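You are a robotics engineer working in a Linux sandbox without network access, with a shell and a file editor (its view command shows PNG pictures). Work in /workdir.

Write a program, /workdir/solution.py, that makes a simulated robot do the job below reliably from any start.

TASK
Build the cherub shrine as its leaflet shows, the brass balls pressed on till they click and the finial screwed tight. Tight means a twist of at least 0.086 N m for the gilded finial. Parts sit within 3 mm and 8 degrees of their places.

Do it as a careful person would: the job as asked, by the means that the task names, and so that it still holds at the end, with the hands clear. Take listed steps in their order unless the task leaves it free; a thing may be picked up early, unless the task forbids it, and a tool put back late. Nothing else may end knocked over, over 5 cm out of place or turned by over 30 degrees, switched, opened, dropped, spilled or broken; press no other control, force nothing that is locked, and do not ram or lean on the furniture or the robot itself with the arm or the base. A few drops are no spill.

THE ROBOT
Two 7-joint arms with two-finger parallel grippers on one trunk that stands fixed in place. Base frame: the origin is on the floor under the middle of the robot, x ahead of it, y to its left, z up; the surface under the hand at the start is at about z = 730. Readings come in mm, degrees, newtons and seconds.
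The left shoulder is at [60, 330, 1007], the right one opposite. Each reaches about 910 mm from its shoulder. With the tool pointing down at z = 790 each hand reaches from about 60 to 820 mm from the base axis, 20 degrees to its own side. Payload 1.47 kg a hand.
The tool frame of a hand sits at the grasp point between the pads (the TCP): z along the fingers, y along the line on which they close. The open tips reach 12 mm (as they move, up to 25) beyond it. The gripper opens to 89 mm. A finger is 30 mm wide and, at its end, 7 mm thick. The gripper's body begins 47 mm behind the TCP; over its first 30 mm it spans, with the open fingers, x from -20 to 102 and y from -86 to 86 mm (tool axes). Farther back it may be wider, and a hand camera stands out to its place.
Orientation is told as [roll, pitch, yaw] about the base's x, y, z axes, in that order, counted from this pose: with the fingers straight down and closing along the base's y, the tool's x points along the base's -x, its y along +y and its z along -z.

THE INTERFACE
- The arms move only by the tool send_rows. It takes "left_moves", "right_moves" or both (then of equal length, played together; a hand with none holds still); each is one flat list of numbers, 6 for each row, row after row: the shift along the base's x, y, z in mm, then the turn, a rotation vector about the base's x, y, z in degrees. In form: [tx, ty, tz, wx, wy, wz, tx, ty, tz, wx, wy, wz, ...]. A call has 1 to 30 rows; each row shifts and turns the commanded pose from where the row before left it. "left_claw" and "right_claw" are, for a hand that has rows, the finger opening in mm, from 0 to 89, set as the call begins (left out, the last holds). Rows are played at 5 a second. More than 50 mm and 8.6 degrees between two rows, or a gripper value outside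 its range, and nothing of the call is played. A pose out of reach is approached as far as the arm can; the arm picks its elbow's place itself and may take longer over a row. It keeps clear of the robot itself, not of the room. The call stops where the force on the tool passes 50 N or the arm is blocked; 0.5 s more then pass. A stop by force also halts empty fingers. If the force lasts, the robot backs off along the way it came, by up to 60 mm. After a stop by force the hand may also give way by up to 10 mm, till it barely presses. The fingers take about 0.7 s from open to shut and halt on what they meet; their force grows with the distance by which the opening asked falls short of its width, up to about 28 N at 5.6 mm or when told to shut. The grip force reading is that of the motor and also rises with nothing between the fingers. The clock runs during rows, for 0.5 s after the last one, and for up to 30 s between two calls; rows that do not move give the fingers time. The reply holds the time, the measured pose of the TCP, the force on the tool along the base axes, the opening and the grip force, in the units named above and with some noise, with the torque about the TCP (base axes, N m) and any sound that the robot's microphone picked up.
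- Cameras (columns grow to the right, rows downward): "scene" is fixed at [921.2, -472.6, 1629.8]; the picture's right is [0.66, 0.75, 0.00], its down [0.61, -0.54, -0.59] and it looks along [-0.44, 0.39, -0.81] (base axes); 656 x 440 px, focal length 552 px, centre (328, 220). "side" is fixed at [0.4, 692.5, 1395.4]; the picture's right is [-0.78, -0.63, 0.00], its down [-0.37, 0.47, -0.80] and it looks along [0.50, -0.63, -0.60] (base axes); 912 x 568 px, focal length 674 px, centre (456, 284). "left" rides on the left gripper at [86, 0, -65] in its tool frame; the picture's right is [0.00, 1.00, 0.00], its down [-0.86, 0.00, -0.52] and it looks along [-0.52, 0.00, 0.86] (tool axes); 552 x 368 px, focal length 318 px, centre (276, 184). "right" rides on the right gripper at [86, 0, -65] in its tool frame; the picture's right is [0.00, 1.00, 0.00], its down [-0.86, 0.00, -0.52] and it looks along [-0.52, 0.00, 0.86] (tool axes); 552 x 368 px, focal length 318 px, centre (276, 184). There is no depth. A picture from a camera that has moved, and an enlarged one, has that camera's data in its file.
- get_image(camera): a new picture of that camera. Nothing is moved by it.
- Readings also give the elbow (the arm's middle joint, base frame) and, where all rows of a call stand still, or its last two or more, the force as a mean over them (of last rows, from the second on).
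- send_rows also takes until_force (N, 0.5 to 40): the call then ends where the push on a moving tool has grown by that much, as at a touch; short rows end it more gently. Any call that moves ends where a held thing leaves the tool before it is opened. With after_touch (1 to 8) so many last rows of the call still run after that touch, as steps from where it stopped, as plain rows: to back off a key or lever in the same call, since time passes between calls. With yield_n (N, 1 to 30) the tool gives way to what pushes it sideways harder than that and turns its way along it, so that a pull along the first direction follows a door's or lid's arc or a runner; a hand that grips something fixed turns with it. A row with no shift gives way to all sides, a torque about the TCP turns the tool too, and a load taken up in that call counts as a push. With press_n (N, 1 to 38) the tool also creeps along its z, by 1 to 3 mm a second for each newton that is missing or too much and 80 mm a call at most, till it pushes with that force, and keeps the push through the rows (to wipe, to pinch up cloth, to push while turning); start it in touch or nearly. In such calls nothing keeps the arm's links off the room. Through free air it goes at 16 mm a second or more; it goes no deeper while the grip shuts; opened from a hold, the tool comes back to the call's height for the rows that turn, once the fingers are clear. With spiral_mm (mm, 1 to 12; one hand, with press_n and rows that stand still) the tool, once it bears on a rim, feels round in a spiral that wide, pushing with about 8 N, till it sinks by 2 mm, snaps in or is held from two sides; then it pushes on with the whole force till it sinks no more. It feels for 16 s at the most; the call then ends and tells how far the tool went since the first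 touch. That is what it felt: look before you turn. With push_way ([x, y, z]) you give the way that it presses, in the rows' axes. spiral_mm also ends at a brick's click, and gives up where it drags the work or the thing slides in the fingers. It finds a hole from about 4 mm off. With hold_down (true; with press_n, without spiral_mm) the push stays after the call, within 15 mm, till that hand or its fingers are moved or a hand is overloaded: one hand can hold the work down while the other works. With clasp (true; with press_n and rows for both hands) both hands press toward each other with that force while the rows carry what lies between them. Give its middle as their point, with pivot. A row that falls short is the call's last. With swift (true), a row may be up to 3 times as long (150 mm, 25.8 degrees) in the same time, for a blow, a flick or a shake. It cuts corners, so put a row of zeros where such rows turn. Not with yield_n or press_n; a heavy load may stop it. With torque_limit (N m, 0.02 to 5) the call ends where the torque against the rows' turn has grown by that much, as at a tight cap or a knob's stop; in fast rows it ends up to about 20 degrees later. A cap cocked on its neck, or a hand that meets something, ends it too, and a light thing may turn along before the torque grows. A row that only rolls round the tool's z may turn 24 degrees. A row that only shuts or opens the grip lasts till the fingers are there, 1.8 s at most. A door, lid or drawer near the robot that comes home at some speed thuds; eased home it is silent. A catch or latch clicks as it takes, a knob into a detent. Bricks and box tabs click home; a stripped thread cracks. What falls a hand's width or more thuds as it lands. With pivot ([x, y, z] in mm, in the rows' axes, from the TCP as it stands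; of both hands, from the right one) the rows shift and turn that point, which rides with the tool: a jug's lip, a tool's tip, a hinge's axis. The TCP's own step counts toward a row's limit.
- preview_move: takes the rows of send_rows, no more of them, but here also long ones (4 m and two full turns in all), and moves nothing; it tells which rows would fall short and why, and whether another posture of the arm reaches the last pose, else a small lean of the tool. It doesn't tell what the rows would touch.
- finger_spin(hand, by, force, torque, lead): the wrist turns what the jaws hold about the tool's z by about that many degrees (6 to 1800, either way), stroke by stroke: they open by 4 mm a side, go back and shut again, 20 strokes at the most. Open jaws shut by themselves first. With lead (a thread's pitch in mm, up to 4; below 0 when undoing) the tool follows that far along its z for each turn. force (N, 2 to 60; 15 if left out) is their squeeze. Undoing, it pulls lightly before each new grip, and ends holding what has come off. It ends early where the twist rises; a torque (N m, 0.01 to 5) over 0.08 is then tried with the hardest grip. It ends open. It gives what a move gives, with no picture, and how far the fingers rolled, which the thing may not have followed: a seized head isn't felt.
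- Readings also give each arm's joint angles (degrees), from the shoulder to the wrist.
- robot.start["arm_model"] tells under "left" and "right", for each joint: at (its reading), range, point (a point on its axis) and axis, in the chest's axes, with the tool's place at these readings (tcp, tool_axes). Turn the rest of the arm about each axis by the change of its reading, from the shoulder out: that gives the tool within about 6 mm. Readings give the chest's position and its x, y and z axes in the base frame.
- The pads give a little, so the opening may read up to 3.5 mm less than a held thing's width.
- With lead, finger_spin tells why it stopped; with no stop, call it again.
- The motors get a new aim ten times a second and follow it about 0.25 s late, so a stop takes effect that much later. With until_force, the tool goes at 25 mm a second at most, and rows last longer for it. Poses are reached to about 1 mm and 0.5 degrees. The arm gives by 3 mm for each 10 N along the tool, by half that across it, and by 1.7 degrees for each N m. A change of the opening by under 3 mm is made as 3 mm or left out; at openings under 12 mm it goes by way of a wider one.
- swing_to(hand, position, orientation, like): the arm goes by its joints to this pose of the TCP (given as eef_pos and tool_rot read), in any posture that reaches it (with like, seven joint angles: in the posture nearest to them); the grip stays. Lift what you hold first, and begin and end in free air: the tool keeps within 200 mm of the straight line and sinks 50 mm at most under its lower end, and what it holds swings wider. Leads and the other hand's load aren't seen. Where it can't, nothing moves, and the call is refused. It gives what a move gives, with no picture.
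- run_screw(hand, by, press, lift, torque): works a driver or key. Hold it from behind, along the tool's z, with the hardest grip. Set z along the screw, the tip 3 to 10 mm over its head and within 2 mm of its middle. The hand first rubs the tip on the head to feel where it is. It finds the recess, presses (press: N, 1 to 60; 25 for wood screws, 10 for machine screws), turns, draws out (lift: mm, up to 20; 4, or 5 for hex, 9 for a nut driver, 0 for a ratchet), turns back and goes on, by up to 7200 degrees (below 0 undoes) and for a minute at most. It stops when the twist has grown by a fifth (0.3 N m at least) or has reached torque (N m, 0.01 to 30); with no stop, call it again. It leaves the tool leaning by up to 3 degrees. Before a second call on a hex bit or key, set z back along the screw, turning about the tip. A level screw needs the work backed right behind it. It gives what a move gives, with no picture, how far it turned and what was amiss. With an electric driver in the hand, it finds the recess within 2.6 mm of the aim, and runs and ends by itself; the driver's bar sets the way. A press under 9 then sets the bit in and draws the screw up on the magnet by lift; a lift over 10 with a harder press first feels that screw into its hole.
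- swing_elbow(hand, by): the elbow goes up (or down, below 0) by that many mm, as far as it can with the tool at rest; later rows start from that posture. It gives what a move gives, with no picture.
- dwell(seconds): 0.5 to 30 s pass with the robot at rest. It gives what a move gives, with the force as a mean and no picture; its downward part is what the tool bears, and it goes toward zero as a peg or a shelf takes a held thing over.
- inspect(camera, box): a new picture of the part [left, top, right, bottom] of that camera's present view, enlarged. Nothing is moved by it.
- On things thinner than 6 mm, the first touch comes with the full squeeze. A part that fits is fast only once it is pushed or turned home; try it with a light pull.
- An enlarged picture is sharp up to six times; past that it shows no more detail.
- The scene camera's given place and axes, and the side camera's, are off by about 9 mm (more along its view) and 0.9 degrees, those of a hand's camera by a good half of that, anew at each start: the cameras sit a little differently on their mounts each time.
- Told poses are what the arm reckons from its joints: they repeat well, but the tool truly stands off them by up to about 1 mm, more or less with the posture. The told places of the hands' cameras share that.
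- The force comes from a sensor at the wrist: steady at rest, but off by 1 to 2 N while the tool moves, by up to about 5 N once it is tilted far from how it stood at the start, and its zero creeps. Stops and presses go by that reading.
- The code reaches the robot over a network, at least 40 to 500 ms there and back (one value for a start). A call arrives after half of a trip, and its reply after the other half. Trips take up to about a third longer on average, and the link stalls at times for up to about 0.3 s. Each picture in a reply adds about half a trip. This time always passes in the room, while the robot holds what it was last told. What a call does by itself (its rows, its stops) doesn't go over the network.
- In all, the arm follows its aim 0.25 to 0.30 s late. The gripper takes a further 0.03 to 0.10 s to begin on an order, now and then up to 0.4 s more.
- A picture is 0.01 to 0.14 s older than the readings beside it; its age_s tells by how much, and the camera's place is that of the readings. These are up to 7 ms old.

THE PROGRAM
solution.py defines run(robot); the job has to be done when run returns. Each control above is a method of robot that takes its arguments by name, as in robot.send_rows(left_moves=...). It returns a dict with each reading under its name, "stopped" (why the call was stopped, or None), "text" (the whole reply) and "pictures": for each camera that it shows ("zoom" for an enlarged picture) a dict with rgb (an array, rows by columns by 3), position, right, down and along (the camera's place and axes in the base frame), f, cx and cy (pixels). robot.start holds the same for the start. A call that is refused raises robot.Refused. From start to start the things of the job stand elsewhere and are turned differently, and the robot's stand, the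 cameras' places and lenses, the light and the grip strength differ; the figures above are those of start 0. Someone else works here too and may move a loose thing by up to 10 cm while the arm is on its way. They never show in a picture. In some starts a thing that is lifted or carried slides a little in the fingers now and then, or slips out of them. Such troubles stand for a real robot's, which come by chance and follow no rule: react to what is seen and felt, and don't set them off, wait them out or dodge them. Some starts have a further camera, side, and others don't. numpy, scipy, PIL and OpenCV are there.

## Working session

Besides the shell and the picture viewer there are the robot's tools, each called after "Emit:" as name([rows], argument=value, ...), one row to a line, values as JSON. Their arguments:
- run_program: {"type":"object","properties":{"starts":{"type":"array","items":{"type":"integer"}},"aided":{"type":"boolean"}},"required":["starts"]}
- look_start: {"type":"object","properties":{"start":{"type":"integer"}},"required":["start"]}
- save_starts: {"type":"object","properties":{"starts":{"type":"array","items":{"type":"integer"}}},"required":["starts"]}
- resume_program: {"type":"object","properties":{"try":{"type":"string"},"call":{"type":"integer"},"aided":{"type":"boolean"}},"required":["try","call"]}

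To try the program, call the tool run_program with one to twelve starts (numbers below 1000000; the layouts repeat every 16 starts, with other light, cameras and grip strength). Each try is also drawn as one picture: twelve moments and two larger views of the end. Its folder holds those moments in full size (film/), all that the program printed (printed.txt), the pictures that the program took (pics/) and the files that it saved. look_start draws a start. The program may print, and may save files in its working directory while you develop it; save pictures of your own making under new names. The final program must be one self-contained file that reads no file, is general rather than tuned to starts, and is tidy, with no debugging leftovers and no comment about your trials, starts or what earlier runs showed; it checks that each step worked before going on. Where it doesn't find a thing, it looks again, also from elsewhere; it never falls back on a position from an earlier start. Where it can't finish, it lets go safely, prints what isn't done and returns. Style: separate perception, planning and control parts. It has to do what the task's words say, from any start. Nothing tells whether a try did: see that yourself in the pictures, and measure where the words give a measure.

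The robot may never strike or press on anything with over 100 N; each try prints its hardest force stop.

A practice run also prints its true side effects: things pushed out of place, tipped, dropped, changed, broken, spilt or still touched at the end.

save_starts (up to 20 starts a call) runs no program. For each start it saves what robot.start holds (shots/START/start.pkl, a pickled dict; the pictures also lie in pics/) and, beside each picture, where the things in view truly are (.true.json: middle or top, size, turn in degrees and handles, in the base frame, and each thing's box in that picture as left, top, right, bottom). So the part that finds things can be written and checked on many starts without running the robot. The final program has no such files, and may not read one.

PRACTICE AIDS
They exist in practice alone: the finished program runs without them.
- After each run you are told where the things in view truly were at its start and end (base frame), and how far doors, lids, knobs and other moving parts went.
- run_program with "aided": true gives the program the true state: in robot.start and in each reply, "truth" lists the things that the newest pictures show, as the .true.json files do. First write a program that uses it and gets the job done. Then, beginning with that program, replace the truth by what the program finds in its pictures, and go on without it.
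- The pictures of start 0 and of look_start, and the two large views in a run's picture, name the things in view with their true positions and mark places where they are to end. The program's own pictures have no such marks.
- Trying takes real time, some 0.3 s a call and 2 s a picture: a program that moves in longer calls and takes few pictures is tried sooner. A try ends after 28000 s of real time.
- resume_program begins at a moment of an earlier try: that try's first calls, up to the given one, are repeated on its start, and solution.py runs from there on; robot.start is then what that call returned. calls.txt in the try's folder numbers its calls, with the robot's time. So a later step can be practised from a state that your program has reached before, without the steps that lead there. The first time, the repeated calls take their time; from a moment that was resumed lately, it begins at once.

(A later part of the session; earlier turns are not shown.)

```bash
cd /workdir; cat src/70_hand.py src/20_kit.py
```

```text
# ---------------------------------------------------------------------------
# Control: one hand's moves, grip and camera
# ---------------------------------------------------------------------------

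COMPLIANCE = np.array([0.15, 0.15, 0.28])


class Setback(Exception):
    """Something didn't go as planned. `lost` is a thing that has to be found again."""

    def __init__(self, message, lost=None):
        super().__init__(message)
        self.lost = lost


class Refusal(Setback):
    """The robot would not do what it was told."""


class NoWay(Setback):
    """An arm can't get to where it is wanted."""


class Bump(Setback):
    """An arm has met something that wasn't known to be there."""


class Link:
    """The robot's controls, its newest readings and the sounds that it has heard."""

    def __init__(self, robot):
        self.robot, self.readings, self.heard = robot, dict(robot.start), []

    def call(self, control, **arguments):
        try:
            reply = getattr(self.robot, control)(**arguments)
        except self.robot.Refused as refusal:
            raise Refusal(f"{control} was refused: {refusal}") from refusal
        self.readings.update(reply)
        if reply.get("heard"):
            self.heard.append(str(reply["heard"]))
        return reply


class Hand:
    """A gripper with its camera. `held` is the part in it, in the tool's frame, and `grasp` how it is held."""

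    def __init__(self, link, side):
        self.link, self.side, self.arm = link, side, Arm(side, link.readings)
        self.lens = link.readings["pictures"][side]
        self.mount, self.cast, self.held, self.grasp = CAMERA, (0, 0), None, None

    def reading(self, name):
        return np.array(self.link.readings[f"{self.side}_{name}"], float)

    @property
    def tool(self):
        roll, pitch, yaw = self.reading("tool_rot")
        return shift(*self.reading("eef_pos")) @ turn(z=yaw) @ turn(y=pitch) @ turn(x=roll) @ DOWN

    @property
    def gap(self):
        return float(self.reading("finger_gap"))

    @property
    def resting(self):
        return length(self.way_to(self.arm.rest)) < 10

    @property
    def part(self):
        """The part in the hand, where it is now."""
        return self.held.at(self.tool @ self.held.pose)

    def _move(self, control, **arguments):
        """Calls a control and makes sure that the part in the hand is still there."""
        reply = self.link.call(control, **arguments)
        if self.held and ("left the tool" in (reply["stopped"] or "") or self.gap < 0.4 * self.grasp.width):
            part, self.held = self.part, None
            self.settle()
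            if self.gap > 1.5:  # The closing fingers have caught it by another part of it.
                self.lower(60, 2)
                self.let_go()
            raise Setback(f"the {part.kind.name} slipped out of the fingers", part)
        return reply

    def play(self, rows, claw=None, **options):
        options[f"{self.side}_moves"] = np.ravel(rows).round(3).tolist()
        if claw is not None:
            options[f"{self.side}_claw"] = float(claw)
        return self._move("send_rows", **options)

    def set_gap(self, opening):
        if abs(opening - self.gap) > 2:
            self.play(np.zeros((2, 6)), min(opening, WIDEST))

    def way_to(self, goal):
        return np.r_[(goal - self.tool)[:3, 3], turn_between(self.tool, goal)]

    def slide(self, *goals, pace=15.0, **options):
        """Goes straight from pose to pose, by about `pace` mm a row."""
        poses = [self.tool, *goals]
        ways = [np.r_[(end - start)[:3, 3], turn_between(start, end)] for start, end in zip(poses, poses[1:])]
        counts = np.array([max(length(way[:3]) / pace, length(way[3:]) / 5) for way in ways])
        counts = (counts * min(1, (30 - len(ways)) / (counts.sum() + 1e-9))).astype(int) + 1
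        return self.play(np.repeat(ways / counts[:, None], counts, 0), **options)

    def must_be_at(self, tool, lost=None):
        """Makes sure that the hand has come to a pose."""
        if length(self.way_to(tool)[:3]) > 3:
            self.arm.shun(tool)
            raise Setback(f"the {self.side} hand was held up", lost)

    def align(self, tool):
        """Edges toward a pose till the held part's foot is within its play of it."""
        foot = self.held.foot
        self.slide(tool, pace=6)
        for _ in range(7):
            if length((transform(tool, foot) - transform(self.tool, foot))[:, :2]).max() < self.held.kind.play:
                break
            self.play([0.6 * self.way_to(tool)])
        self.must_be_at(tool)

    def lower(self, depth, force):
        """Goes straight down, slowly where it begins and ends, and stops at a touch."""
        count = int(min(depth, 12 + (depth - 12) / 3)) + 1
        from_end = np.minimum(np.arange(count), np.arange(count)[::-1])
        sizes = np.clip(from_end - 4, 1, 4)
        return self.play(np.outer(sizes / sizes.sum(), (0, 0, -depth, 0, 0, 0)), until_force=force)

    def push_down(self, force, rows=8, give=1.5):
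        """Presses down, giving way to the sides so that the push stays straight."""
        self.play(np.zeros((rows, 6)), press_n=force, push_way=[0, 0, -1], yield_n=give)

    def feel_round(self):
        """Goes round in a small spiral, pressing lightly, till the held part sinks."""
        self.play(np.zeros((3, 6)), press_n=8, push_way=[0, 0, -1], spiral_mm=3)

    def ease(self, free_force):
        """Gives way till the hand bears no more than it did in free air."""
        for _ in range(2):
            push = self.reading("force") - free_force
            if length(push) > 4:
                self.play([[*push * COMPLIANCE, 0, 0, 0]])

    def take(self, part, grasp, tool, lost=None):
        """Slides the open fingers over a part and shuts them on it."""
        self.slide(self.beside(tool, back=50))
        self.slide(self.beside(tool, back=30), tool @ shift(z=-10), tool, pace=4, until_force=6)
        self.must_be_at(tool, lost)
        if grasp.shallow:
            self.slide(tool @ shift(z=5), pace=0.7, until_force=2)
        self.set_gap(0)
        if grasp.rough and self.gap > 2:
            grasp = replace(grasp, width=self.gap)
        if not max(grasp.width - 4, 1) < self.gap < grasp.width + (1.3 if part.kind is BALL else 2.5):
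            raise Setback(f"the fingers missed the {part.kind.name}", lost)
        pose = shift(*(inverse(self.tool) @ tool)[:3, 3] * (1, 0, 1)) @ inverse(grasp.tool)
        if part.kind is COG:
            pose = pose @ turn(z=yaw_of(inverse(tool @ pose) @ part.pose))
        self.held, self.grasp = part.at(pose), grasp

    def let_go(self):
        self.held = None
        self.set_gap(self.grasp.opening)

    def beside(self, tool, back=0.0, up=0.0):
        """A pose behind or above another, as far as the arm reaches."""
        pose = shift(z=up) @ tool @ shift(z=-back)
        return self.arm.within_reach(pose[None])[0]

    def back_off(self):
        tool = self.tool
        self.slide(tool @ shift(z=-10), self.beside(tool, back=30), self.beside(tool, back=STANDOFF))

    def _swing(self, tool, posture):
        angles = Rotation.from_matrix((tool @ DOWN)[:3, :3]).as_euler("xyz", degrees=True)
        self._move("swing_to", hand=self.side, position=tool[:3, 3].tolist(), orientation=angles.tolist(),
                   like=posture.tolist())
        if length(self.way_to(tool)) > 8:
            self.arm.shun(tool)
            raise Bump(f"the {self.side} arm was held up on its way")

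    def swing(self, goal):
        """Goes to a pose by the joints; if that is refused, feels its way along the same path by rows."""
        start, end = self.reading("joint angles"), self.arm.postures(goal[None])[0][0]
        with suppress(Refusal):
            self._swing(goal, end)
            return
        postures = np.linspace(start, end, int(abs(end - start).max() / 12) + 2)[1:]
        for posture, tool in zip(postures, [*self.arm.tools(postures)[:-1], goal]):
            self.slide(tool, pace=5, until_force=8)
            if length(self.way_to(tool)) > 8:
                self.arm.shun(goal)
                raise NoWay(f"the {self.side} arm finds no way")
            with suppress(Refusal):
                self._swing(tool, posture)  # Brings the elbow back to where it was planned.

    def settle(self):
        self._move("dwell", seconds=0.5)

    def picture(self, box=None):
        if box is None:
            return self.link.call("get_image", camera=self.side)["pictures"][self.side]
        return self.link.call("inspect", camera=self.side, box=[float(edge) for edge in box])["pictures"]["zoom"]

    def view(self, box=None):
        """A new picture, with the camera's calibrated pose."""
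        picture, tool = self.picture(box), self.tool
        axes = np.column_stack([picture[axis] for axis in ("right", "down", "along")])
        tool[:3, :3] = Rotation.from_matrix(axes @ CAMERA[:3, :3].T).as_matrix()
        return self.view_at(tool, picture)

    def view_at(self, tool, picture):
        hiders = fingers(self.gap, tool) + ([self.held.at(tool @ self.held.pose)] if self.held else [])
        return View(picture, tool @ self.mount, hiders, cast=self.cast)

    def close_up(self, points, margin=25):
        return self.view(self.box_around(points, margin))

    def box_around(self, points, margin):
        """The part of the camera's view, shaped like the whole, that shows points with a margin in pixels."""
        pixels = View(self.lens, self.tool @ self.mount).project(points)
        whole = np.array(self.lens["rgb"].shape[1::-1])
        low, high = np.clip([pixels.min(0) - margin, pixels.max(0) + margin], 0, whole)
        size = whole * np.clip(((high - low) / whole).max(), 1 / 5, 1)
        corner = np.clip((low + high - size) / 2, 0, whole - size)
        return np.r_[corner, corner + size]
# ---------------------------------------------------------------------------
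# What is known beforehand: the robot, the bench, the kit and its leaflet
# ---------------------------------------------------------------------------

DOWN = np.diag([-1.0, 1.0, -1.0, 1.0])
CAMERA = shift(86, 0, -65) @ turn(y=-31.1) @ turn(z=90)
WIDEST = 89.0
SIDES = (-1, 1)


def box(width, depth, bottom, top, x=0.0, y=0.0, **options):
    return Prism(rectangle(width, depth, x, y), bottom, top, **options)


def rod(radius, bottom, top, x=0.0, y=0.0):
    profile = [(0, bottom), (radius, bottom), (radius, top - 1.2), (radius - 1, top), (0, top)]
    return Lathe(profile, shift(x, y), sides=24)


def tip_reach(gap):
    """How far the fingertips reach beyond the TCP."""
    return np.sqrt(55 ** 2 - ((gap - 18) / 2) ** 2) - 30


def pad_middle(gap):
    return (tip_reach(gap) - 5) * UP


def _finger():
    def layer(half_width, root, tip, corner, inner, outer):
        angles = np.linspace(0, np.pi / 2, 4)
        bend = corner * np.c_[np.cos(angles) - 1, np.sin(angles) - 1] + (half_width, tip)
        return plate(np.r_[[(-half_width, root), (half_width, root)], bend, bend[::-1] * (-1, 1)], inner, outer)

    exact = Shape(layer(14.7, -38.7, -1.33, 2.7, 0.2, 2), layer(16.05, -40.1, 0, 4, 2, 7.15),
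                  layer(7.7, -48, -7.6, 6, 7.15, 14.27), box(24, 14, -60, -40.5, y=10, drawn=False))
    return exact, Shape(box(33, 8, -41, 0.3, y=3.4), box(17, 8, -41, -7, y=10.5), box(32, 18, -60, -38, y=9))


FINGER, FINGER_HULL = _finger()


def fingers(gap, tool=np.eye(4), shape=FINGER_HULL):
    return [Body(shape, tool @ turn(z=angle) @ shift(0, gap / 2, tip_reach(gap))) for angle in (0, 180)]


def jaws(gap):
    """Both fingers in full detail, in the tool's frame."""
    return Body(joined(fingers(gap, shape=FINGER)), np.eye(4))


@lru_cache
def hand_balls(gap):
    """Balls (x, y, z, radius) that cover the hand, the bulky ones with room to spare."""
    finger = [(x, 3.4, z, 3.6) for x in (-12.4, -6.2, 0, 6.2, 12.4) for z in (-3.6, -10)]
    finger += [(x, 3.4, z, 3.8) for x in (-12.4, 12.4) for z in (-17, -24, -31)]
    finger += [(0, 7.4, z, 7.4) for z in (-14, -23, -32)]
    finger += [(-8, 10, -44, 10), (8, 10, -44, 10), (0, 23, -57, 11), (0, 37, -68, 12), (0, 29, -84, 13)]
    finger = np.array(finger) + (0, gap / 2, tip_reach(max(gap - 10, 18)), 0)
    body = [(x, y, -62, 18) for x in (-11, 11) for y in (-36, -18, 0, 18, 36)]
    body += [(0, y, z, radius) for y in (-22, 22) for z, radius in ((-88, 36), (-116, 39), (-146, 42))]
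    body += [(0, 0, -178, 56), (-43, 0, -92, 22), (-43, 0, -112, 22),
             (95, 0, -82, 24), (72, 0, -98, 13), (54, 0, -110, 13)]
    return np.r_[finger, finger * (1, -1, 1, 1), body]


TRUNK = Body(Shape(rod(85, 700, 1600, -30), box(290, 900, 600, 745, 10)), np.eye(4))


@dataclass
class Grip:
    """A place to hold a part. Unturned, the fingers point down and close along the part's y.

    `depths` are how far the fingertips may go past the centre, the best first. From a depth
    of 0 they feel their way on till they touch what the part lies on.
    """

    centre: tuple
    width: float
    depths: tuple
    asides: tuple = ()
    turned: tuple = (0, 0, 0)
    cost: float = 0.0


@dataclass(eq=False)
class Kind:
    """A kind of part. Its origin is the middle of its underside and its front faces -y.

    `rests` are the turns in which it can lie still, `engagement` is how far it slides
    onto or into its seat, and `play` is how closely it has to be brought over that.
    """

    name: str
    colour: str
    shape: Shape
    grips: tuple = ()
    engagement: float = 0.0
    rests: tuple = ((0, 0, 0),)
    round: bool = False
    reversible: bool = False
    play: float = 0.5


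MAKESHIFT = 250.0  # The cost of a grip that only serves to pick a fallen part up.
CROSSWISE = (0, 0, 90)
STANDING, LYING, ON_ITS_BACK, ON_ITS_TIP, UPENDED = ((angle, 0, 0) for angle in (0, 90, -90, 119, 180))

# The bench is told from the middle of its board's top, with x away from the robot.
TABLE_HEIGHT, BOARD_THICKNESS, STAND_DEPTH = 730.0, 12.0, 14.0
BOARD = Kind("board", "board", Shape(box(330, 740, -BOARD_THICKNESS, 0)))
STANDS = Shape(box(24, 110, 0, 8, 130, -300), box(21.6, 49.6, 0, 9, 50, -290),
               *[box(19.6, 31.4, 0, STAND_DEPTH, x, -145) for x in (50, 120)],
               *[box(28, 28, 0, 12.5, -30, y) for y in (-262, -318)])
TABLE = Shape(box(820, 1190, -300, -BOARD_THICKNESS, 197, -100))
FOOTING = Shape(box(330, 740, -300, 0))
WALL = Shape(box(2400, 600, -300, 1200, 200, -995))
HEADROOM = Shape(box(1200, 1800, -300, 150, 300, -100))
LEAFLET = Kind("leaflet", "print", Shape(
    Prism(rectangle(424, 3, 0, 1.5), 1.7, 304, pose=turn(x=-30)),
    Prism([(3, 0), (152, 0), (152, 258)], -210, 210, pose=turn(z=90) @ turn(x=90), drawn=False)))

RODS = [(70 * side, y) for y in (50, -10) for side in SIDES]
PINS = [(66 * side, -48) for side in SIDES]

PLINTH = Kind("plinth", "dark", Shape(
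    box(190, 140, 0, 0.01), box(190, 140, 0, 10.6, drawn=False),
    box(188.1, 138.1, 11.6, 11.7, holes=[rectangle(184.25, 134.25)]),
    box(181.5, 131.5, 10, 19.6, drawn=False), box(181.5, 131.5, 19.6, 19.7, holes=[rectangle(37.8, 9.5, 0, -51.7)]),
    *[rod(2.3, 20, 70, *place) for place in RODS], *[rod(2.3, 20, 26.8, *place) for place in PINS]))

_HALF_LEG = [(2.8, 0), (10.05, 0), (10.45, 1), (10.45, 4), (8.45, 6), (9.85, 10.5)]
LEG = Kind("leg", "brass", Shape(Lathe(_HALF_LEG + [(10.45, 15)] + [(r, 30 - z) for r, z in _HALF_LEG[::-1]])),
           [Grip((0, 0, 18), 21, (13, 6), (6, 10.5))], 50, (STANDING, LYING), round=True, reversible=True, play=0.7)

_LUG = [(-14, 12), (14, 12), (14, 22), (7, 27.5), (0, 29.5), (-7, 27.5), (-14, 22)]
DECK = Kind("deck", "dark", Shape(
    box(164, 84, 0, 12, holes=[rectangle(98.5, 52, 0, 8), rectangle(95.4, 11.5, 0, -26)]
        + [oval(6.15, 6.15, x, y - 20) for x, y in RODS]),
    box(110, 76, 0, 4, drawn=False),
    *[Prism(_LUG, 72, 80, pose=turn(z=90 * side) @ turn(x=90)) for side in SIDES]),
    [Grip((0, 0, 7), 84, (5.5,), (20, 40))]
    + [Grip((76 * side, 0, 21), 8, (7,), turned=CROSSWISE, cost=12) for side in SIDES], 20, play=0.9)

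CASE = Kind("timer case", "gilded", Shape(
    Taper(arch(93.8, 0, 123.7), arch(81.3, 0, 117.7), -25, 25),
    *[box(27.2, 13.8, 82, 98, 56.4 * side, 4, holes=[rectangle(15.2, 7.2, 59 * side, 4)]) for side in SIDES],
    Lathe([(0, 119), (9.8, 119), (9.8, 125), (0, 125)]), rod(2.8, 125, 148)),
    [Grip((0, 0, 108), 50, (14,)), Grip((0, 0, 138), 6, (10, 5), turned=CROSSWISE, cost=6),
     Grip((0, 0, 142), 6, (6,), (10.5,), turned=CROSSWISE, cost=25)]
    + [Grip((66 * side, 4, 90), 16, (7,), turned=(90 * face, 0, 0), cost=10) for side in SIDES for face in SIDES],
    8, (STANDING, LYING, ON_ITS_BACK))

BALL = Kind("ball", "brass", Shape(Lathe(
    [(0, 10), (2.5, 10), (2.5, 1.2), (3.5, 0), (8, 0), (8, 0.8), (9.1, 5), (9.55, 8.7), (9.3, 12.8),
     (7.1, 16.8), (3.7, 18.8), (0, 19.8)])),
    [Grip((0, 0, 9), 19, (7.5, 5.5), (6, 10.5))], 8, (STANDING, LYING, UPENDED), round=True, play=0.7)

PANEL = Kind("cherub panel", "dark", Shape(
    plate(arch(93.4, 8, 131.5), 0.2, 3.2), box(94, 10, 0, 8), plate(oval(84, 72, 0, 48), -11, 0.2, drawn=False)),
    [Grip((0, 1.7, 127), 3, (4,), (5,)), Grip((0, 1.7, 119), 85, (6, 0), turned=CROSSWISE, cost=MAKESHIFT + 30)]
    + [Grip((x * side, 1.7, z), 3, (6,), cost=MAKESHIFT) for side in SIDES for x, z in ((22, 116), (38, 92))]
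    + [Grip((x, 0, 4), 10, (4,), cost=MAKESHIFT) for x in (-40, 0, 40)]
    + [Grip((48 * side, -2, 4), 8, (0,), turned=(90, 0, 0), cost=MAKESHIFT) for side in SIDES],
    8, (ON_ITS_BACK, LYING))
RELIEF = [(x, 1.7, z) for z in range(24, 88, 4) for x in range(-30, 31, 6)]

_WING = [(-6.9, 13.7), (6.9, 13.7), (16.3, 17.4), (21.8, 15.8), (24.8, 21.5), (32.5, 22.3), (33.6, 29.7),
         (42.8, 33.2), (42.7, 40), (52, 47.5), (48.7, 53), (57.8, 67.2), (38, 65), (18.5, 59.5),
         (4.2, 49.2), (-4.9, 32.3)]
_TAB = [(-6.35, 0), (6.35, 0), (7, 0.65), (7, 13.7), (-7, 13.7), (-7, 0.65)]
WING = Kind("wing", "white", Shape(plate(_WING, -2.8, 2.8), plate(_TAB, -3, 3)),
            [Grip((12, 0, 37), 5.6, (12, 6)), Grip((21, 0, 38), 38.5, (6, 0), turned=(42, 42, 83), cost=MAKESHIFT),
             Grip((0, 0, -4), 14, (6, 0), turned=CROSSWISE, cost=MAKESHIFT + 10)]
            + [Grip((x, 0, z), 5.8, (5,), cost=MAKESHIFT) for x, z in ((0, 9), (25, 29), (41, 54), (12, 46))],
            14, (LYING, ON_ITS_BACK), play=0.4)

TOOTH = 22.5
_TEETH = [transform(turn(z=TOOTH * tooth), (*corner, 0))[:2]
          for tooth in range(16) for corner in ((16.1, -2.1), (19, -1), (19, 1), (16.1, 2.1))]
COG = Kind("cog", "red", Shape(
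    Prism(_TEETH, 0, 2.9, [oval(22, 22)]), Lathe([(3.27, 0), (8, 0), (8, 11), (7, 12), (3.27, 12)])),
    [Grip((0, 0, 9), 16, (5, 3.5), (6, 10.5)), Grip((0, 0, 2), 37, (1.5,), cost=8),
     Grip((0, 0, 1.5), 37, (5,), (10.5,), cost=MAKESHIFT)], 23, round=True)

FINIAL = Kind("finial", "brass", Shape(Lathe(
    [(0, 12), (3.2, 12), (3.2, 0), (12.2, 0), (12.8, 1.5), (12.8, 12.7), (4, 19.7), (5.5, 24), (1, 33.7), (0, 33.7)])),
    [Grip((0, 0, 8.5), 25.6, (7, 5), (6, 10.5))], 11, (STANDING, LYING, ON_ITS_TIP), round=True)

CUP = Kind("cup", "brass", Shape(Lathe(
    [(0, 8), (2.7, 8), (2.7, 0), (11, 0), (11, 2), (7.5, 4), (7.5, 9), (11, 11), (11, 23), (8.3, 23), (7.4, 22),
     (7.4, 11.2), (0, 11.2)])),
    [Grip((0, 0, 17), 22, (9, 5), (6, 10.5)), Grip((0, 0, 11), 22, (6,), (10.5,), cost=6)],
    7, (STANDING, LYING, UPENDED), round=True)

CANDLE = Kind("candle", "white", Shape(Lathe(
    [(0, 0), (6.2, 0), (7, 1.1), (7, 44.6), (4.7, 47.5), (0.5, 49.5), (0.5, 53.4), (0, 53.4)])),
    [Grip((0, 0, 32), 14, (13, 4), (6, 10.5))], 12, (STANDING, LYING), round=True)

MEDALLION = Kind("medallion", "dark", Shape(
    plate(oval(55.7, 31.2, 0, 27.7, 40), -2.5, 2.5), box(35.8, 7.8, 0, 13.7),
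    plate(oval(53, 29.6, 0, 27.7, 40), -2.7, 2.7, holes=[oval(49.3, 26.6, 0, 27.7, 40)])),
    [Grip((0, 0, 31), 5, (12, 6)), Grip((0, 0, 27.7), 56, (10, 5), (8,), turned=CROSSWISE, cost=3),
     Grip((0, 0, 6), 7.8, (5,), cost=MAKESHIFT), Grip((0, 0, 21.7), 43.3, (0,), turned=(90, 0, 0), cost=MAKESHIFT),
     *[Grip((0, 0, z), width, (0,), turned=CROSSWISE, cost=MAKESHIFT) for z, width in ((-3, 35.8), (17, 56))]],
    8.4, (STANDING, ON_ITS_BACK))

LARGE = (PLINTH, DECK, CASE, PANEL)
SMALL = (LEG, BALL, CUP, FINIAL, CANDLE, COG, WING, MEDALLION)
FLAT = (PANEL, WING, MEDALLION)
FLOORS = {PLINTH: (20,), DECK: (4, 12)}
IN_STANDS = [(PANEL, shift(130, -300) @ turn(z=-90)), (MEDALLION, shift(50, -290) @ turn(z=-90)),
             *[(WING, shift(x, -145, 0.4) @ turn(z=-90) @ turn(y=3)) for x in (50, 120)]]


@dataclass(eq=False)
class Step:
    """A part, its seat as told from the plinth, and the number of the step whose part guides it.

    Where the fingers can't follow it all the way, it is left to sink the last `drop` by itself.
    """

    kind: Kind
    seat: np.ndarray
    host: int = 0
    drop: float = 0.0


STEPS = [
    Step(PLINTH, np.eye(4)),
    *[Step(LEG, shift(*place, 20)) for place in RODS],
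    Step(DECK, shift(0, 20, 50)),
    *[Step(BALL, shift(*place, 62)) for place in RODS],
    Step(CASE, shift(0, 27.7, 54), 5),
    Step(PANEL, shift(0, -5.7, 54), 5, drop=3),
    Step(WING, shift(59, 31.7, 138), 10),
    Step(WING, shift(-59, 31.7, 138) @ turn(z=180), 10),
    Step(COG, shift(0, 27.7, 179), 10),
    Step(FINIAL, shift(0, 27.7, 191), 10),
    *[Step(CUP, shift(*place, 20)) for place in PINS],
    *[Step(CANDLE, shift(*place, 31.2), host) for place, host in zip(PINS, (16, 17))],
    Step(MEDALLION, shift(0, -52.3, 11)),
]
```

```bash
cd /workdir; cat src/55_grasp.py
```

```text
# ---------------------------------------------------------------------------
# Planning: grasps, and the moves that bring a part to its seat
# ---------------------------------------------------------------------------

TILTS = np.arange(-180, 180, 7.5)
STANDOFF = 70.0
LIFT = 30.0
REGRASP_COST = 25.0
BLIND_COST = 12.0
HANDOVER_COST = 200.0
HANDOVER_STANDOFF = 110.0
HANDY = (470, 0)  # Where both arms work best.
MEETINGS = shift(430, 0, 1080) @ [turn(*vector) for vector in Rotation.random(1500, 0).as_rotvec(degrees=True)]


@dataclass(eq=False)
class Grasp:
    """The tool's pose in a part's frame, and the width that it holds.

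    In a `shallow` one the fingertips touch what the part lies on; in a `rough` one the part may turn.
    With no width, the shut fingertips just rest on the part.
    """

    tool: np.ndarray
    width: float
    cost: float
    shallow: bool = False
    rough: bool = False

    @property
    def opening(self):
        return min(self.width + 11, WIDEST) if self.width else 0


def fitting(tools, width, kind):
    """Those of the tool's poses, in a part's frame, at which the open hand doesn't touch the part."""
    return tools[clearance(carried_balls(tools, hand_balls(width + 5)), [Body(kind.shape, np.eye(4))], 1) > 0.7]


@lru_cache(maxsize=None)
def grasps_of(kind):
    """All the grasps that a kind's grips allow, with the tool tilted in steps round each."""
    grasps = []
    for grip in kind.grips:
        pads = [(0, depth) for depth in grip.depths]
        pads += [(side * aside, grip.depths[-1]) for aside in grip.asides for side in SIDES]
        for flip, (aside, depth) in itertools.product([0] if kind.round else [0, 180], pads):
            tools = (shift(*grip.centre) @ turn(*grip.turned) @ turn(z=flip) @ DOWN @ [turn(y=tilt) for tilt in TILTS]
                     @ shift(aside, 0, depth - tip_reach(grip.width)))
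            cost = grip.cost + 0.4 * (grip.depths[0] - depth + abs(aside))
            grasps += [Grasp(tool, grip.width, cost, not depth) for tool in fitting(tools, grip.width, kind)]
    return grasps


def rough_grasps(part):
    """Grasps from above on a part's outline, whichever way that runs as the part lies."""
    grasps, marks, into_part = [], part.marks, inverse(equivalents(part)[0])
    for yaw in range(0, 360, 15):
        frame = shift(*part.middle[:2], marks[:, 2].min()) @ turn(z=yaw)
        points = transform(inverse(frame), marks)
        edges = points[:, 1].min(), points[:, 1].max()
        sides, width = [points[abs(points[:, 1] - edge) < 1] for edge in edges], round(edges[1] - edges[0])
        start, end = max(side[:, 0].min() for side in sides), min(side[:, 0].max() for side in sides)
        height = max(min(side[:, 2].mean() for side in sides) - 6, points[:, 2].max() - 30, 1.5)
        if width > WIDEST - 5 or start - end > 32:
            continue
        for aside in (0, -9, 9):
            tools = [frame @ shift((start + end) / 2, np.mean(edges), height)
                     @ shift(z=np.radians(16 * abs(tilt) - aside * tilt)) @ DOWN @ turn(y=tilt)
                     @ shift(aside, 0, -tip_reach(width)) for tilt in (0, -15, 15, -30, 30)]
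            cost = 0.6 * abs(aside) + 1.5 * max(start - end, 0)
            grasps += [Grasp(tool, width, cost, points[:, 2].max() < 9, rough=True)
                       for tool in fitting(into_part @ tools, width, part.kind)]
    return grasps


def touches(part):
    """The ways to rest the shut fingertips on the middle of a part."""
    leans = [(0, 0), *[lean for angle in (-40, -20, 20, 40) for lean in ((angle, 0), (0, angle))]]
    tools = np.array([shift(*part.heart) @ turn(z=yaw) @ DOWN @ turn(x, y) @ shift(12 * np.sign(y), 0, -tip_reach(0))
                      for yaw in range(0, 360, 30) for x, y in leans])
    while (touching := clearance(carried_balls(tools, hand_balls(0)), [part], 1) < 0.7).any():
        tools[touching, 2, 3] += 1
    return [Grasp(tool, 0, 0) for tool in inverse(part.pose) @ tools]


def ranked(grasps, costs):
    """The possible grasps with their whole costs, the cheapest first."""
    pairs = [(cost + grasp.cost, grasp) for cost, grasp in zip(costs, grasps) if np.isfinite(cost)]
    return sorted(pairs, key=lambda pair: pair[0])


def equivalents(thing):
    """The poses that a part can be said to have, given its symmetry and the panel's play in a slot."""
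    if thing.kind is PANEL:
        return thing.pose @ [turned(np.eye(4), (lean, 0, 0), 100 * UP) for lean in (0, -2, 2)]
    if not thing.kind.round:
        return thing.pose[None]
    poses, upended = [], thing.pose @ turned(np.eye(4), (180, 0, 0), thing.shape.middle)
    for pose in [thing.pose, upended] if thing.kind.reversible else [thing.pose]:
        row, step = (0, 15) if abs(pose[2, 2]) > 0.9 else (2, 180)
        first = np.degrees(np.arctan2(pose[row, 1], pose[row, 0]))
        poses += [pose @ turn(z=first + spin) for spin in range(0, 360, step)]
    return np.array(poses)


def leanings(thing):
    """The poses in which a part can be let go so that it comes to rest as it does.

    A round part may lean on its rim, since it rights itself; the flat cog does so from far over.
    """
    if not thing.kind.round:
        return equivalents(thing)
    corners, most = thing.shape.corners, 24
    if abs(thing.pose[2, 2]) > 0.9:
        rim = corners[corners[:, 2] < 0.1, 0].max()
        most = min(most, 0.6 * np.degrees(np.arctan2(rim, thing.shape.middle[2])))
    under = np.r_[thing.middle[:2], thing.corners[:, 2].min()]
    poses = []
    for lean, drop in [(0, 0), (-most, 0), (most, 0)] + [(-62, 10), (62, 10)] * (thing.kind is COG):
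        for pose in equivalents(thing):
            pose = turned(pose, lean * pose[:3, 1], under)
            poses.append(shift(z=under[2] + drop - transform(pose, corners)[:, 2].min()) @ pose)
    return np.array(poses)


def robot_bodies(arm, arms):
    """What of the robot is in an arm's way while the other arm rests."""
    return [TRUNK] + [each.column for each in arms] + [each.parked for each in arms if each is not arm]


def strain(spare):
    """The cost of coming near the end of an arm's range."""
    return np.where(spare > 3, 60 / np.clip(spare, 3, 30) - 2, np.inf)


def access(arm, kind, grasps, poses, bodies, sunk):
    """For each grasp of a part: the least cost of the arm's holding it at one of the poses, and the tool's pose.

    The hand comes or goes along its fingers when empty. With the part it goes straight up or
    down, at least as far as the part is `sunk` into its seat.
    """
    askew = abs(abs(poses[:, 2, 2]) - abs(poses[0, 2, 2])) > 1e-4
    middle = transform(poses[0], kind.shape.middle)
    tools = poses @ np.array([grasp.tool for grasp in grasps])[:, None]
    openings = np.repeat([grasp.opening for grasp in grasps], tools.shape[1])
    flat = tools.reshape(-1, 4, 4)
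    lean = angle_between(flat[:, :3, 2], -UP)
    spares, rooms, stance = np.full(len(flat), 90.0), np.where(lean < 65, 8.0, 0), np.zeros((len(flat), 7))
    for back, up in ((0, 0), (STANDOFF, 0), (0, sunk + LIFT), (0, sunk + 3), (10, 0), (30, 0)):
        live = np.flatnonzero((rooms > 0.8) & (spares > 3))
        poses = shift(z=up) @ flat[live] @ shift(z=-back)
        if max(back, up - sunk) > 10:
            poses = arm.within_reach(poses)
        postures, spare = arm.postures(poses)
        if not back + up:
            stance[live] = postures
        spares[live] = np.minimum(spares[live], spare * (abs(postures - stance[live]).max(1) < 45))
        for opening in set(openings[live]):
            same = (openings[live] == opening) & (spares[live] > 3)
            balls = np.concatenate([carried_balls(poses[same], hand_balls(opening)), arm.balls(postures[same])], 1)
            room = clearance(balls, bodies, 8) if back + up else 8.0 * (clearance(balls, bodies, 1) > 0.8)
            rooms[live[same]] = np.minimum(rooms[live[same]], room)
    costs = np.where(rooms > 0.8, 0.1 * lean + strain(spares) + 24 / np.maximum(rooms, 0.8) - 3, np.inf)
    live = np.flatnonzero(np.isfinite(costs))
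    eyes = (flat[live] @ shift(z=-STANDOFF) @ CAMERA)[:, :3, 3]
    sights = middle + 0.6 * kind.shape.radius * unit(eyes - middle)
    costs[live] += BLIND_COST * np.any([body.hides(sights, eyes) for body in bodies], axis=0)
    costs = costs.reshape(tools.shape[:2]) + 3 * askew
    return costs.min(1), tools[range(len(tools)), costs.argmin(1)]


@dataclass
class Move:
    """One arm takes a part and leaves it as `goal`: set down, or `taken` over by the other hand."""

    cost: float
    arm: Arm
    thing: Thing
    goal: Thing
    grasp: Grasp
    pick: np.ndarray
    place: np.ndarray
    taken: Grasp = None


NO_MOVE = Move(np.inf, *[None] * 6)


def cheapest(moves):
    return min(moves, key=lambda move: move.cost, default=NO_MOVE)


def room_between(first, second):
    """The least room between two sets of balls."""
    return (length(first[:, None, :3] - second[:, :3]) - first[:, 3:] - second[:, 3]).min()


@lru_cache(maxsize=200)
def swept(grasp):
    """Balls that cover the open hand on the last of its way to a grasp."""
    tools = grasp.tool @ [shift(z=-back) for back in (0, 12, 30)]
    return np.concatenate(carried_balls(tools, hand_balls(grasp.opening)))


def meeting(scene, kind, grasps):
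    """The cost and the pose of the best way to hold a part in the air with a grasp for each arm."""
    if room_between(*map(swept, grasps.values())) < 4:
        return np.inf, None
    poses, costs, balls = MEETINGS @ shift(*-kind.shape.middle), 0, {}
    for arm, grasp in grasps.items():
        tools = poses @ grasp.tool
        (near, spare), (far, far_spare) = (arm.postures(tools @ shift(z=-back)) for back in (0, HANDOVER_STANDOFF))
        costs += strain((np.minimum(spare, far_spare) - 5) * (abs(far - near).max(1) < 45))
        costs += 0.001 * angle_between(tools[:, :3, 2], -UP) ** 2
        balls[arm] = arm.balls(near), carried_balls(tools, hand_balls(grasp.opening))
    for best in costs.argsort()[:np.isfinite(costs).sum()]:
        whole = {arm: np.r_[links[best], hand[best]] for arm, (links, hand) in balls.items()}
        if all(room_between(balls[arm][0][best], whole[other]) > 30
               and clearance(whole[arm][None], scene.bodies() + [TRUNK, arm.column, other.column], 26)[0] > 25
               for arm, other in itertools.permutations(grasps)):
            return costs[best], poses[best]
    return np.inf, None


def free_places(scene, thing, count):
    """Places on the board, apart from each other, with room to set a part down and take it again."""
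    margin = 0.7 * thing.shape.radius + 25
    axes = [np.arange(-half + margin, half - margin, 12) for half in BOARD.shape.high[:2]]
    places = transform(scene.board.pose, np.stack(np.meshgrid(*axes, 0), -1).reshape(-1, 3))
    others = scene.hiders([scene.board, thing])
    room = np.min([body.distance(places + 8 * UP, 1) for body in others], axis=0) - 0.8 * thing.shape.radius
    others += [scene.seat(step) for step in STEPS[len(scene.shrine):]]
    headroom = np.min([body.distance(places + 120 * UP, 1) for body in others], axis=0)
    merits = np.minimum(room, 50) + 0.4 * np.minimum(headroom, 150) - 0.08 * length(places[:, :2] - HANDY)
    merits[room < 12] = -np.inf
    chosen = []
    while len(chosen) < count and np.isfinite(merits.max()):
        chosen.append(places[merits.argmax()])
        merits[length(places - chosen[-1]) < 110] = -np.inf
    return chosen


def clearings(scene, part):
    """Where a part could be drawn to in a straight line, each with a merit for the room that it has there."""
    marks, found = part.marks, []
    others = [body for body in scene.bodies([part]) if body.bounds[1][2] > marks[:, 2].min() + 4]
    on_board = scene.board not in others
    for bearing, way in itertools.product(range(0, 360, 20), (26,) if part.kind.round else (30, 60, 100)):
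        path = np.linspace(0, transform(turn(z=bearing), (way, 0, 0)), way // 5)
        goal = part.at(shift(*path[-1]) @ part.pose)
        rooms = distance_to(others, np.concatenate(marks + path[:, None])).reshape(len(path), -1).min(1)
        inset = scene.inset(goal.heart) if on_board else -scene.table.distance(goal.heart[None] - 150 * UP)[0]
        if rooms.min() > min(rooms[0], 2) - 1.5 and inset > 25:
            headroom = min(distance_to(others, goal.heart[None] + 120 * UP)[0], 150)
            found.append((min(rooms[-1], 30) + 0.2 * headroom - 0.1 * length(goal.heart[:2] - HANDY), goal))
    return found


class Planner:
    """Finds the moves that bring a part of a kind to a seat, in the scene as it stands."""

    def __init__(self, scene, arms, kind, seat=None):
        self.scene, self.arms, self.kind, self.seat = scene, arms, kind, seat
        self.grasps, self._known = grasps_of(kind), {}

    def holding(self, holder, part, grasp):
        """Takes note that an arm holds a part already."""
        self.grasps = [*self.grasps, grasp]
        for arm in self.arms:
            costs = np.full(len(self.grasps), np.inf)
            costs[-1] = 0 if arm is holder and not grasp.rough else np.inf
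            self._known[arm, part, equivalents] = costs, [None] * len(costs)

    def _bodies(self, arm, part):
        return self.scene.bodies([part]) + robot_bodies(arm, self.arms)

    def _access(self, arm, part, thing, variants):
        if (arm, thing, variants) not in self._known:
            bodies, sunk = self._bodies(arm, part), self.scene.sunk(thing)
            costs, tools = access(arm, self.kind, self.grasps, variants(thing), bodies, sunk)
            if thing is self.seat:
                lean = angle_between(tools[:, :3, 2], -UP)
                costs += 0.012 * lean ** 2 + [MAKESHIFT * (grasp.cost >= MAKESHIFT) for grasp in self.grasps]
                off_axis = length((tools[:, :3, 3] - thing.middle)[:, :2])
                most = {FINIAL: 2, BALL: 16, CASE: 16}.get(self.kind, np.inf)
                costs[np.maximum(lean, off_axis) > most] = np.inf
            self._known[arm, thing, variants] = costs, tools
        return self._known[arm, thing, variants]

    def move(self, part, start, goal):
        """The cheapest single move of a part from one pose to another."""
        moves = []
        for arm in self.arms:
            taking, picks = self._access(arm, part, start, equivalents)
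            leaving, places = self._access(arm, part, goal, equivalents if goal is self.seat else leanings)
            costs = taking + leaving + [grasp.cost for grasp in self.grasps]
            best = costs.argmin()
            moves.append(Move(costs[best], arm, start, goal, self.grasps[best], picks[best], places[best]))
        return cheapest(moves)

    def _takeover(self, giver, part, grasp):
        """How the other arm can take a held part over for its seat: the cost, the part's pose and the new grasp."""
        if (giver, grasp) not in self._known:
            taker = next(arm for arm in self.arms if arm is not giver)
            options = [(np.inf, None, None)]
            for seating, taken in ranked(self.grasps, self._access(taker, part, self.seat, equivalents)[0])[:24]:
                if seating < min(option[0] for option in options) - 8:
                    cost, pose = meeting(self.scene, self.kind, {giver: grasp, taker: taken})
                    options.append((seating + cost, pose, taken))
            self._known[giver, grasp] = min(options, key=lambda option: option[0])
        return self._known[giver, grasp]

    def handover(self, part, start):
        """The cheapest move of a part from a pose into the hand that is to seat it."""
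        best = NO_MOVE
        for arm in self.arms:
            costs, picks = self._access(arm, part, start, equivalents)
            for taking, grasp in ranked(self.grasps, costs):
                if HANDOVER_COST + taking < best.cost - 20:
                    cost, pose, taken = self._takeover(arm, part, grasp)
                    if HANDOVER_COST + taking + cost < best.cost:
                        best = Move(HANDOVER_COST + taking + cost, arm, start, part.at(pose), grasp,
                                    picks[self.grasps.index(grasp)], pose @ grasp.tool, taken)
        return best

    def stopovers(self, part, rest):
        """The part as it could be set down on the way."""
        yaws = [0] if part.kind.round and rest == STANDING else range(0, 360, 45)
        return [part.at(shift(*place) @ turn(z=yaw) @ resting(part.kind, rest))
                for place in free_places(self.scene, part, 3) for yaw in yaws]

    def move_aside(self, part, rests):
        """The cheapest move that leaves a part on a free place."""
        goals = [goal for rest in rests for goal in self.stopovers(part, rest)]
        return cheapest(self.move(part, part, goal) for goal in goals)

    def rough_pick(self, part):
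        """The cheapest move that just lifts a part, held anyhow."""
        grasps, moves = rough_grasps(part), []
        for arm in self.arms if grasps else ():
            costs, picks = access(arm, self.kind, grasps, equivalents(part)[:1], self._bodies(arm, part), STAND_DEPTH)
            moves += [Move(cost + grasp.cost, arm, part, part, grasp, pick, pick)
                      for cost, grasp, pick in zip(costs, grasps, picks)]
        return cheapest(moves)

    def drag(self, part):
        """The best move that draws a part into the open under the shut fingertips."""
        grasps, moves = touches(part), []

        def reach(arm, thing):
            return access(arm, self.kind, grasps, thing.pose[None], self._bodies(arm, part), 0)

        goals = sorted(clearings(self.scene, part), key=lambda pair: -pair[0])[:24]
        for arm in self.arms:
            touching, picks = reach(arm, part)
            for merit, goal in goals if np.isfinite(touching).any() else ():
                leaving, places = reach(arm, goal)
                costs = touching + leaving + reach(arm, part.at((part.pose + goal.pose) / 2))[0]
                taking = min(self._access(each, part, goal, equivalents)[0].min() for each in self.arms)
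                best = costs.argmin()
                moves.append(Move(costs[best] / 3 + min(taking, 60) - merit, arm, part, goal, grasps[best],
                                  picks[best], places[best]))
        return cheapest(moves)

    def laying(self, arm, tool, held):
        """The tool's pose for leaving the held part on another free place, anyhow; None if there is none."""
        places = [place for place in free_places(self.scene, held, 4) if length(place[:2] - tool[:2, 3]) > 50]
        spots = np.array([shift(*place) @ turn(z=yaw) for place in places for yaw in range(0, 360, 30)])
        for attitude, height in itertools.product((tool, DOWN), (0, 8, 25)) if places else ():
            part = held.at(attitude @ held.pose)
            poses = spots @ shift(*-part.middle[:2], height - part.corners[:, 2].min()) @ part.pose
            costs, tools = access(arm, self.kind, self.grasps[-1:], poses, self._bodies(arm, part), STAND_DEPTH)
            if np.isfinite(costs[0]):
                return tools[0]
        return None

    def first_move(self, parts):
        """The first move on the cheapest way of any of the parts to the seat, with the whole way's cost."""
        remaining = {self.seat: 0.0}

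        def onward(part, start):
            moves = [self.move(part, start, goal) for goal, cost in remaining.items() if np.isfinite(cost)]
            best = cheapest(replace(move, cost=move.cost + remaining[move.goal]) for move in moves)
            if best.cost < HANDOVER_COST or part.kind.round:
                return best
            return cheapest([best, self.handover(part, start)])

        lying = LYING if self.kind.round or parts[0].pose[2, 1] > 0 else ON_ITS_BACK
        rests = [rest for rest in (STANDING, lying) if rest in self.kind.rests]
        for hops, rest in enumerate((*rests, None), 1):
            best = cheapest(onward(part, part) for part in parts)
            if best.cost < hops * (REGRASP_COST + 8) or rest is None:
                return best
            remaining.update({stopover: REGRASP_COST + onward(best.thing, stopover).cost
                              for stopover in self.stopovers(best.thing, rest)})


def one_of_pair(scene, arms, pair):
    """Of two like parts for the next two steps, the one to use first so that the other can follow."""
    def cost_of(order):
        future, cost = copy.copy(scene), 0
        for part in order:
            seat = future.seat(STEPS[len(future.shrine)])
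            move = Planner(future, arms, seat.kind, seat).first_move([part])
            cost += min(move.cost, 2000 if part is order[0] else 1000)
            future.shrine, future.loose = [*future.shrine, seat], [each for each in future.loose if each is not part]
        return cost

    return min(pair, pair[::-1], key=cost_of)[0]


def tool_for(held, goal, near):
    """The tool's pose, close to `near`, that brings a part held in its frame to a goal."""
    if not held.kind.round:
        return goal.pose @ inverse(held.pose)
    tool = turned(near, turn_onto((near @ held.pose)[:3, 2], goal.pose[:3, 2]))
    return shift(*goal.middle - transform(tool, held.middle)) @ tool
```

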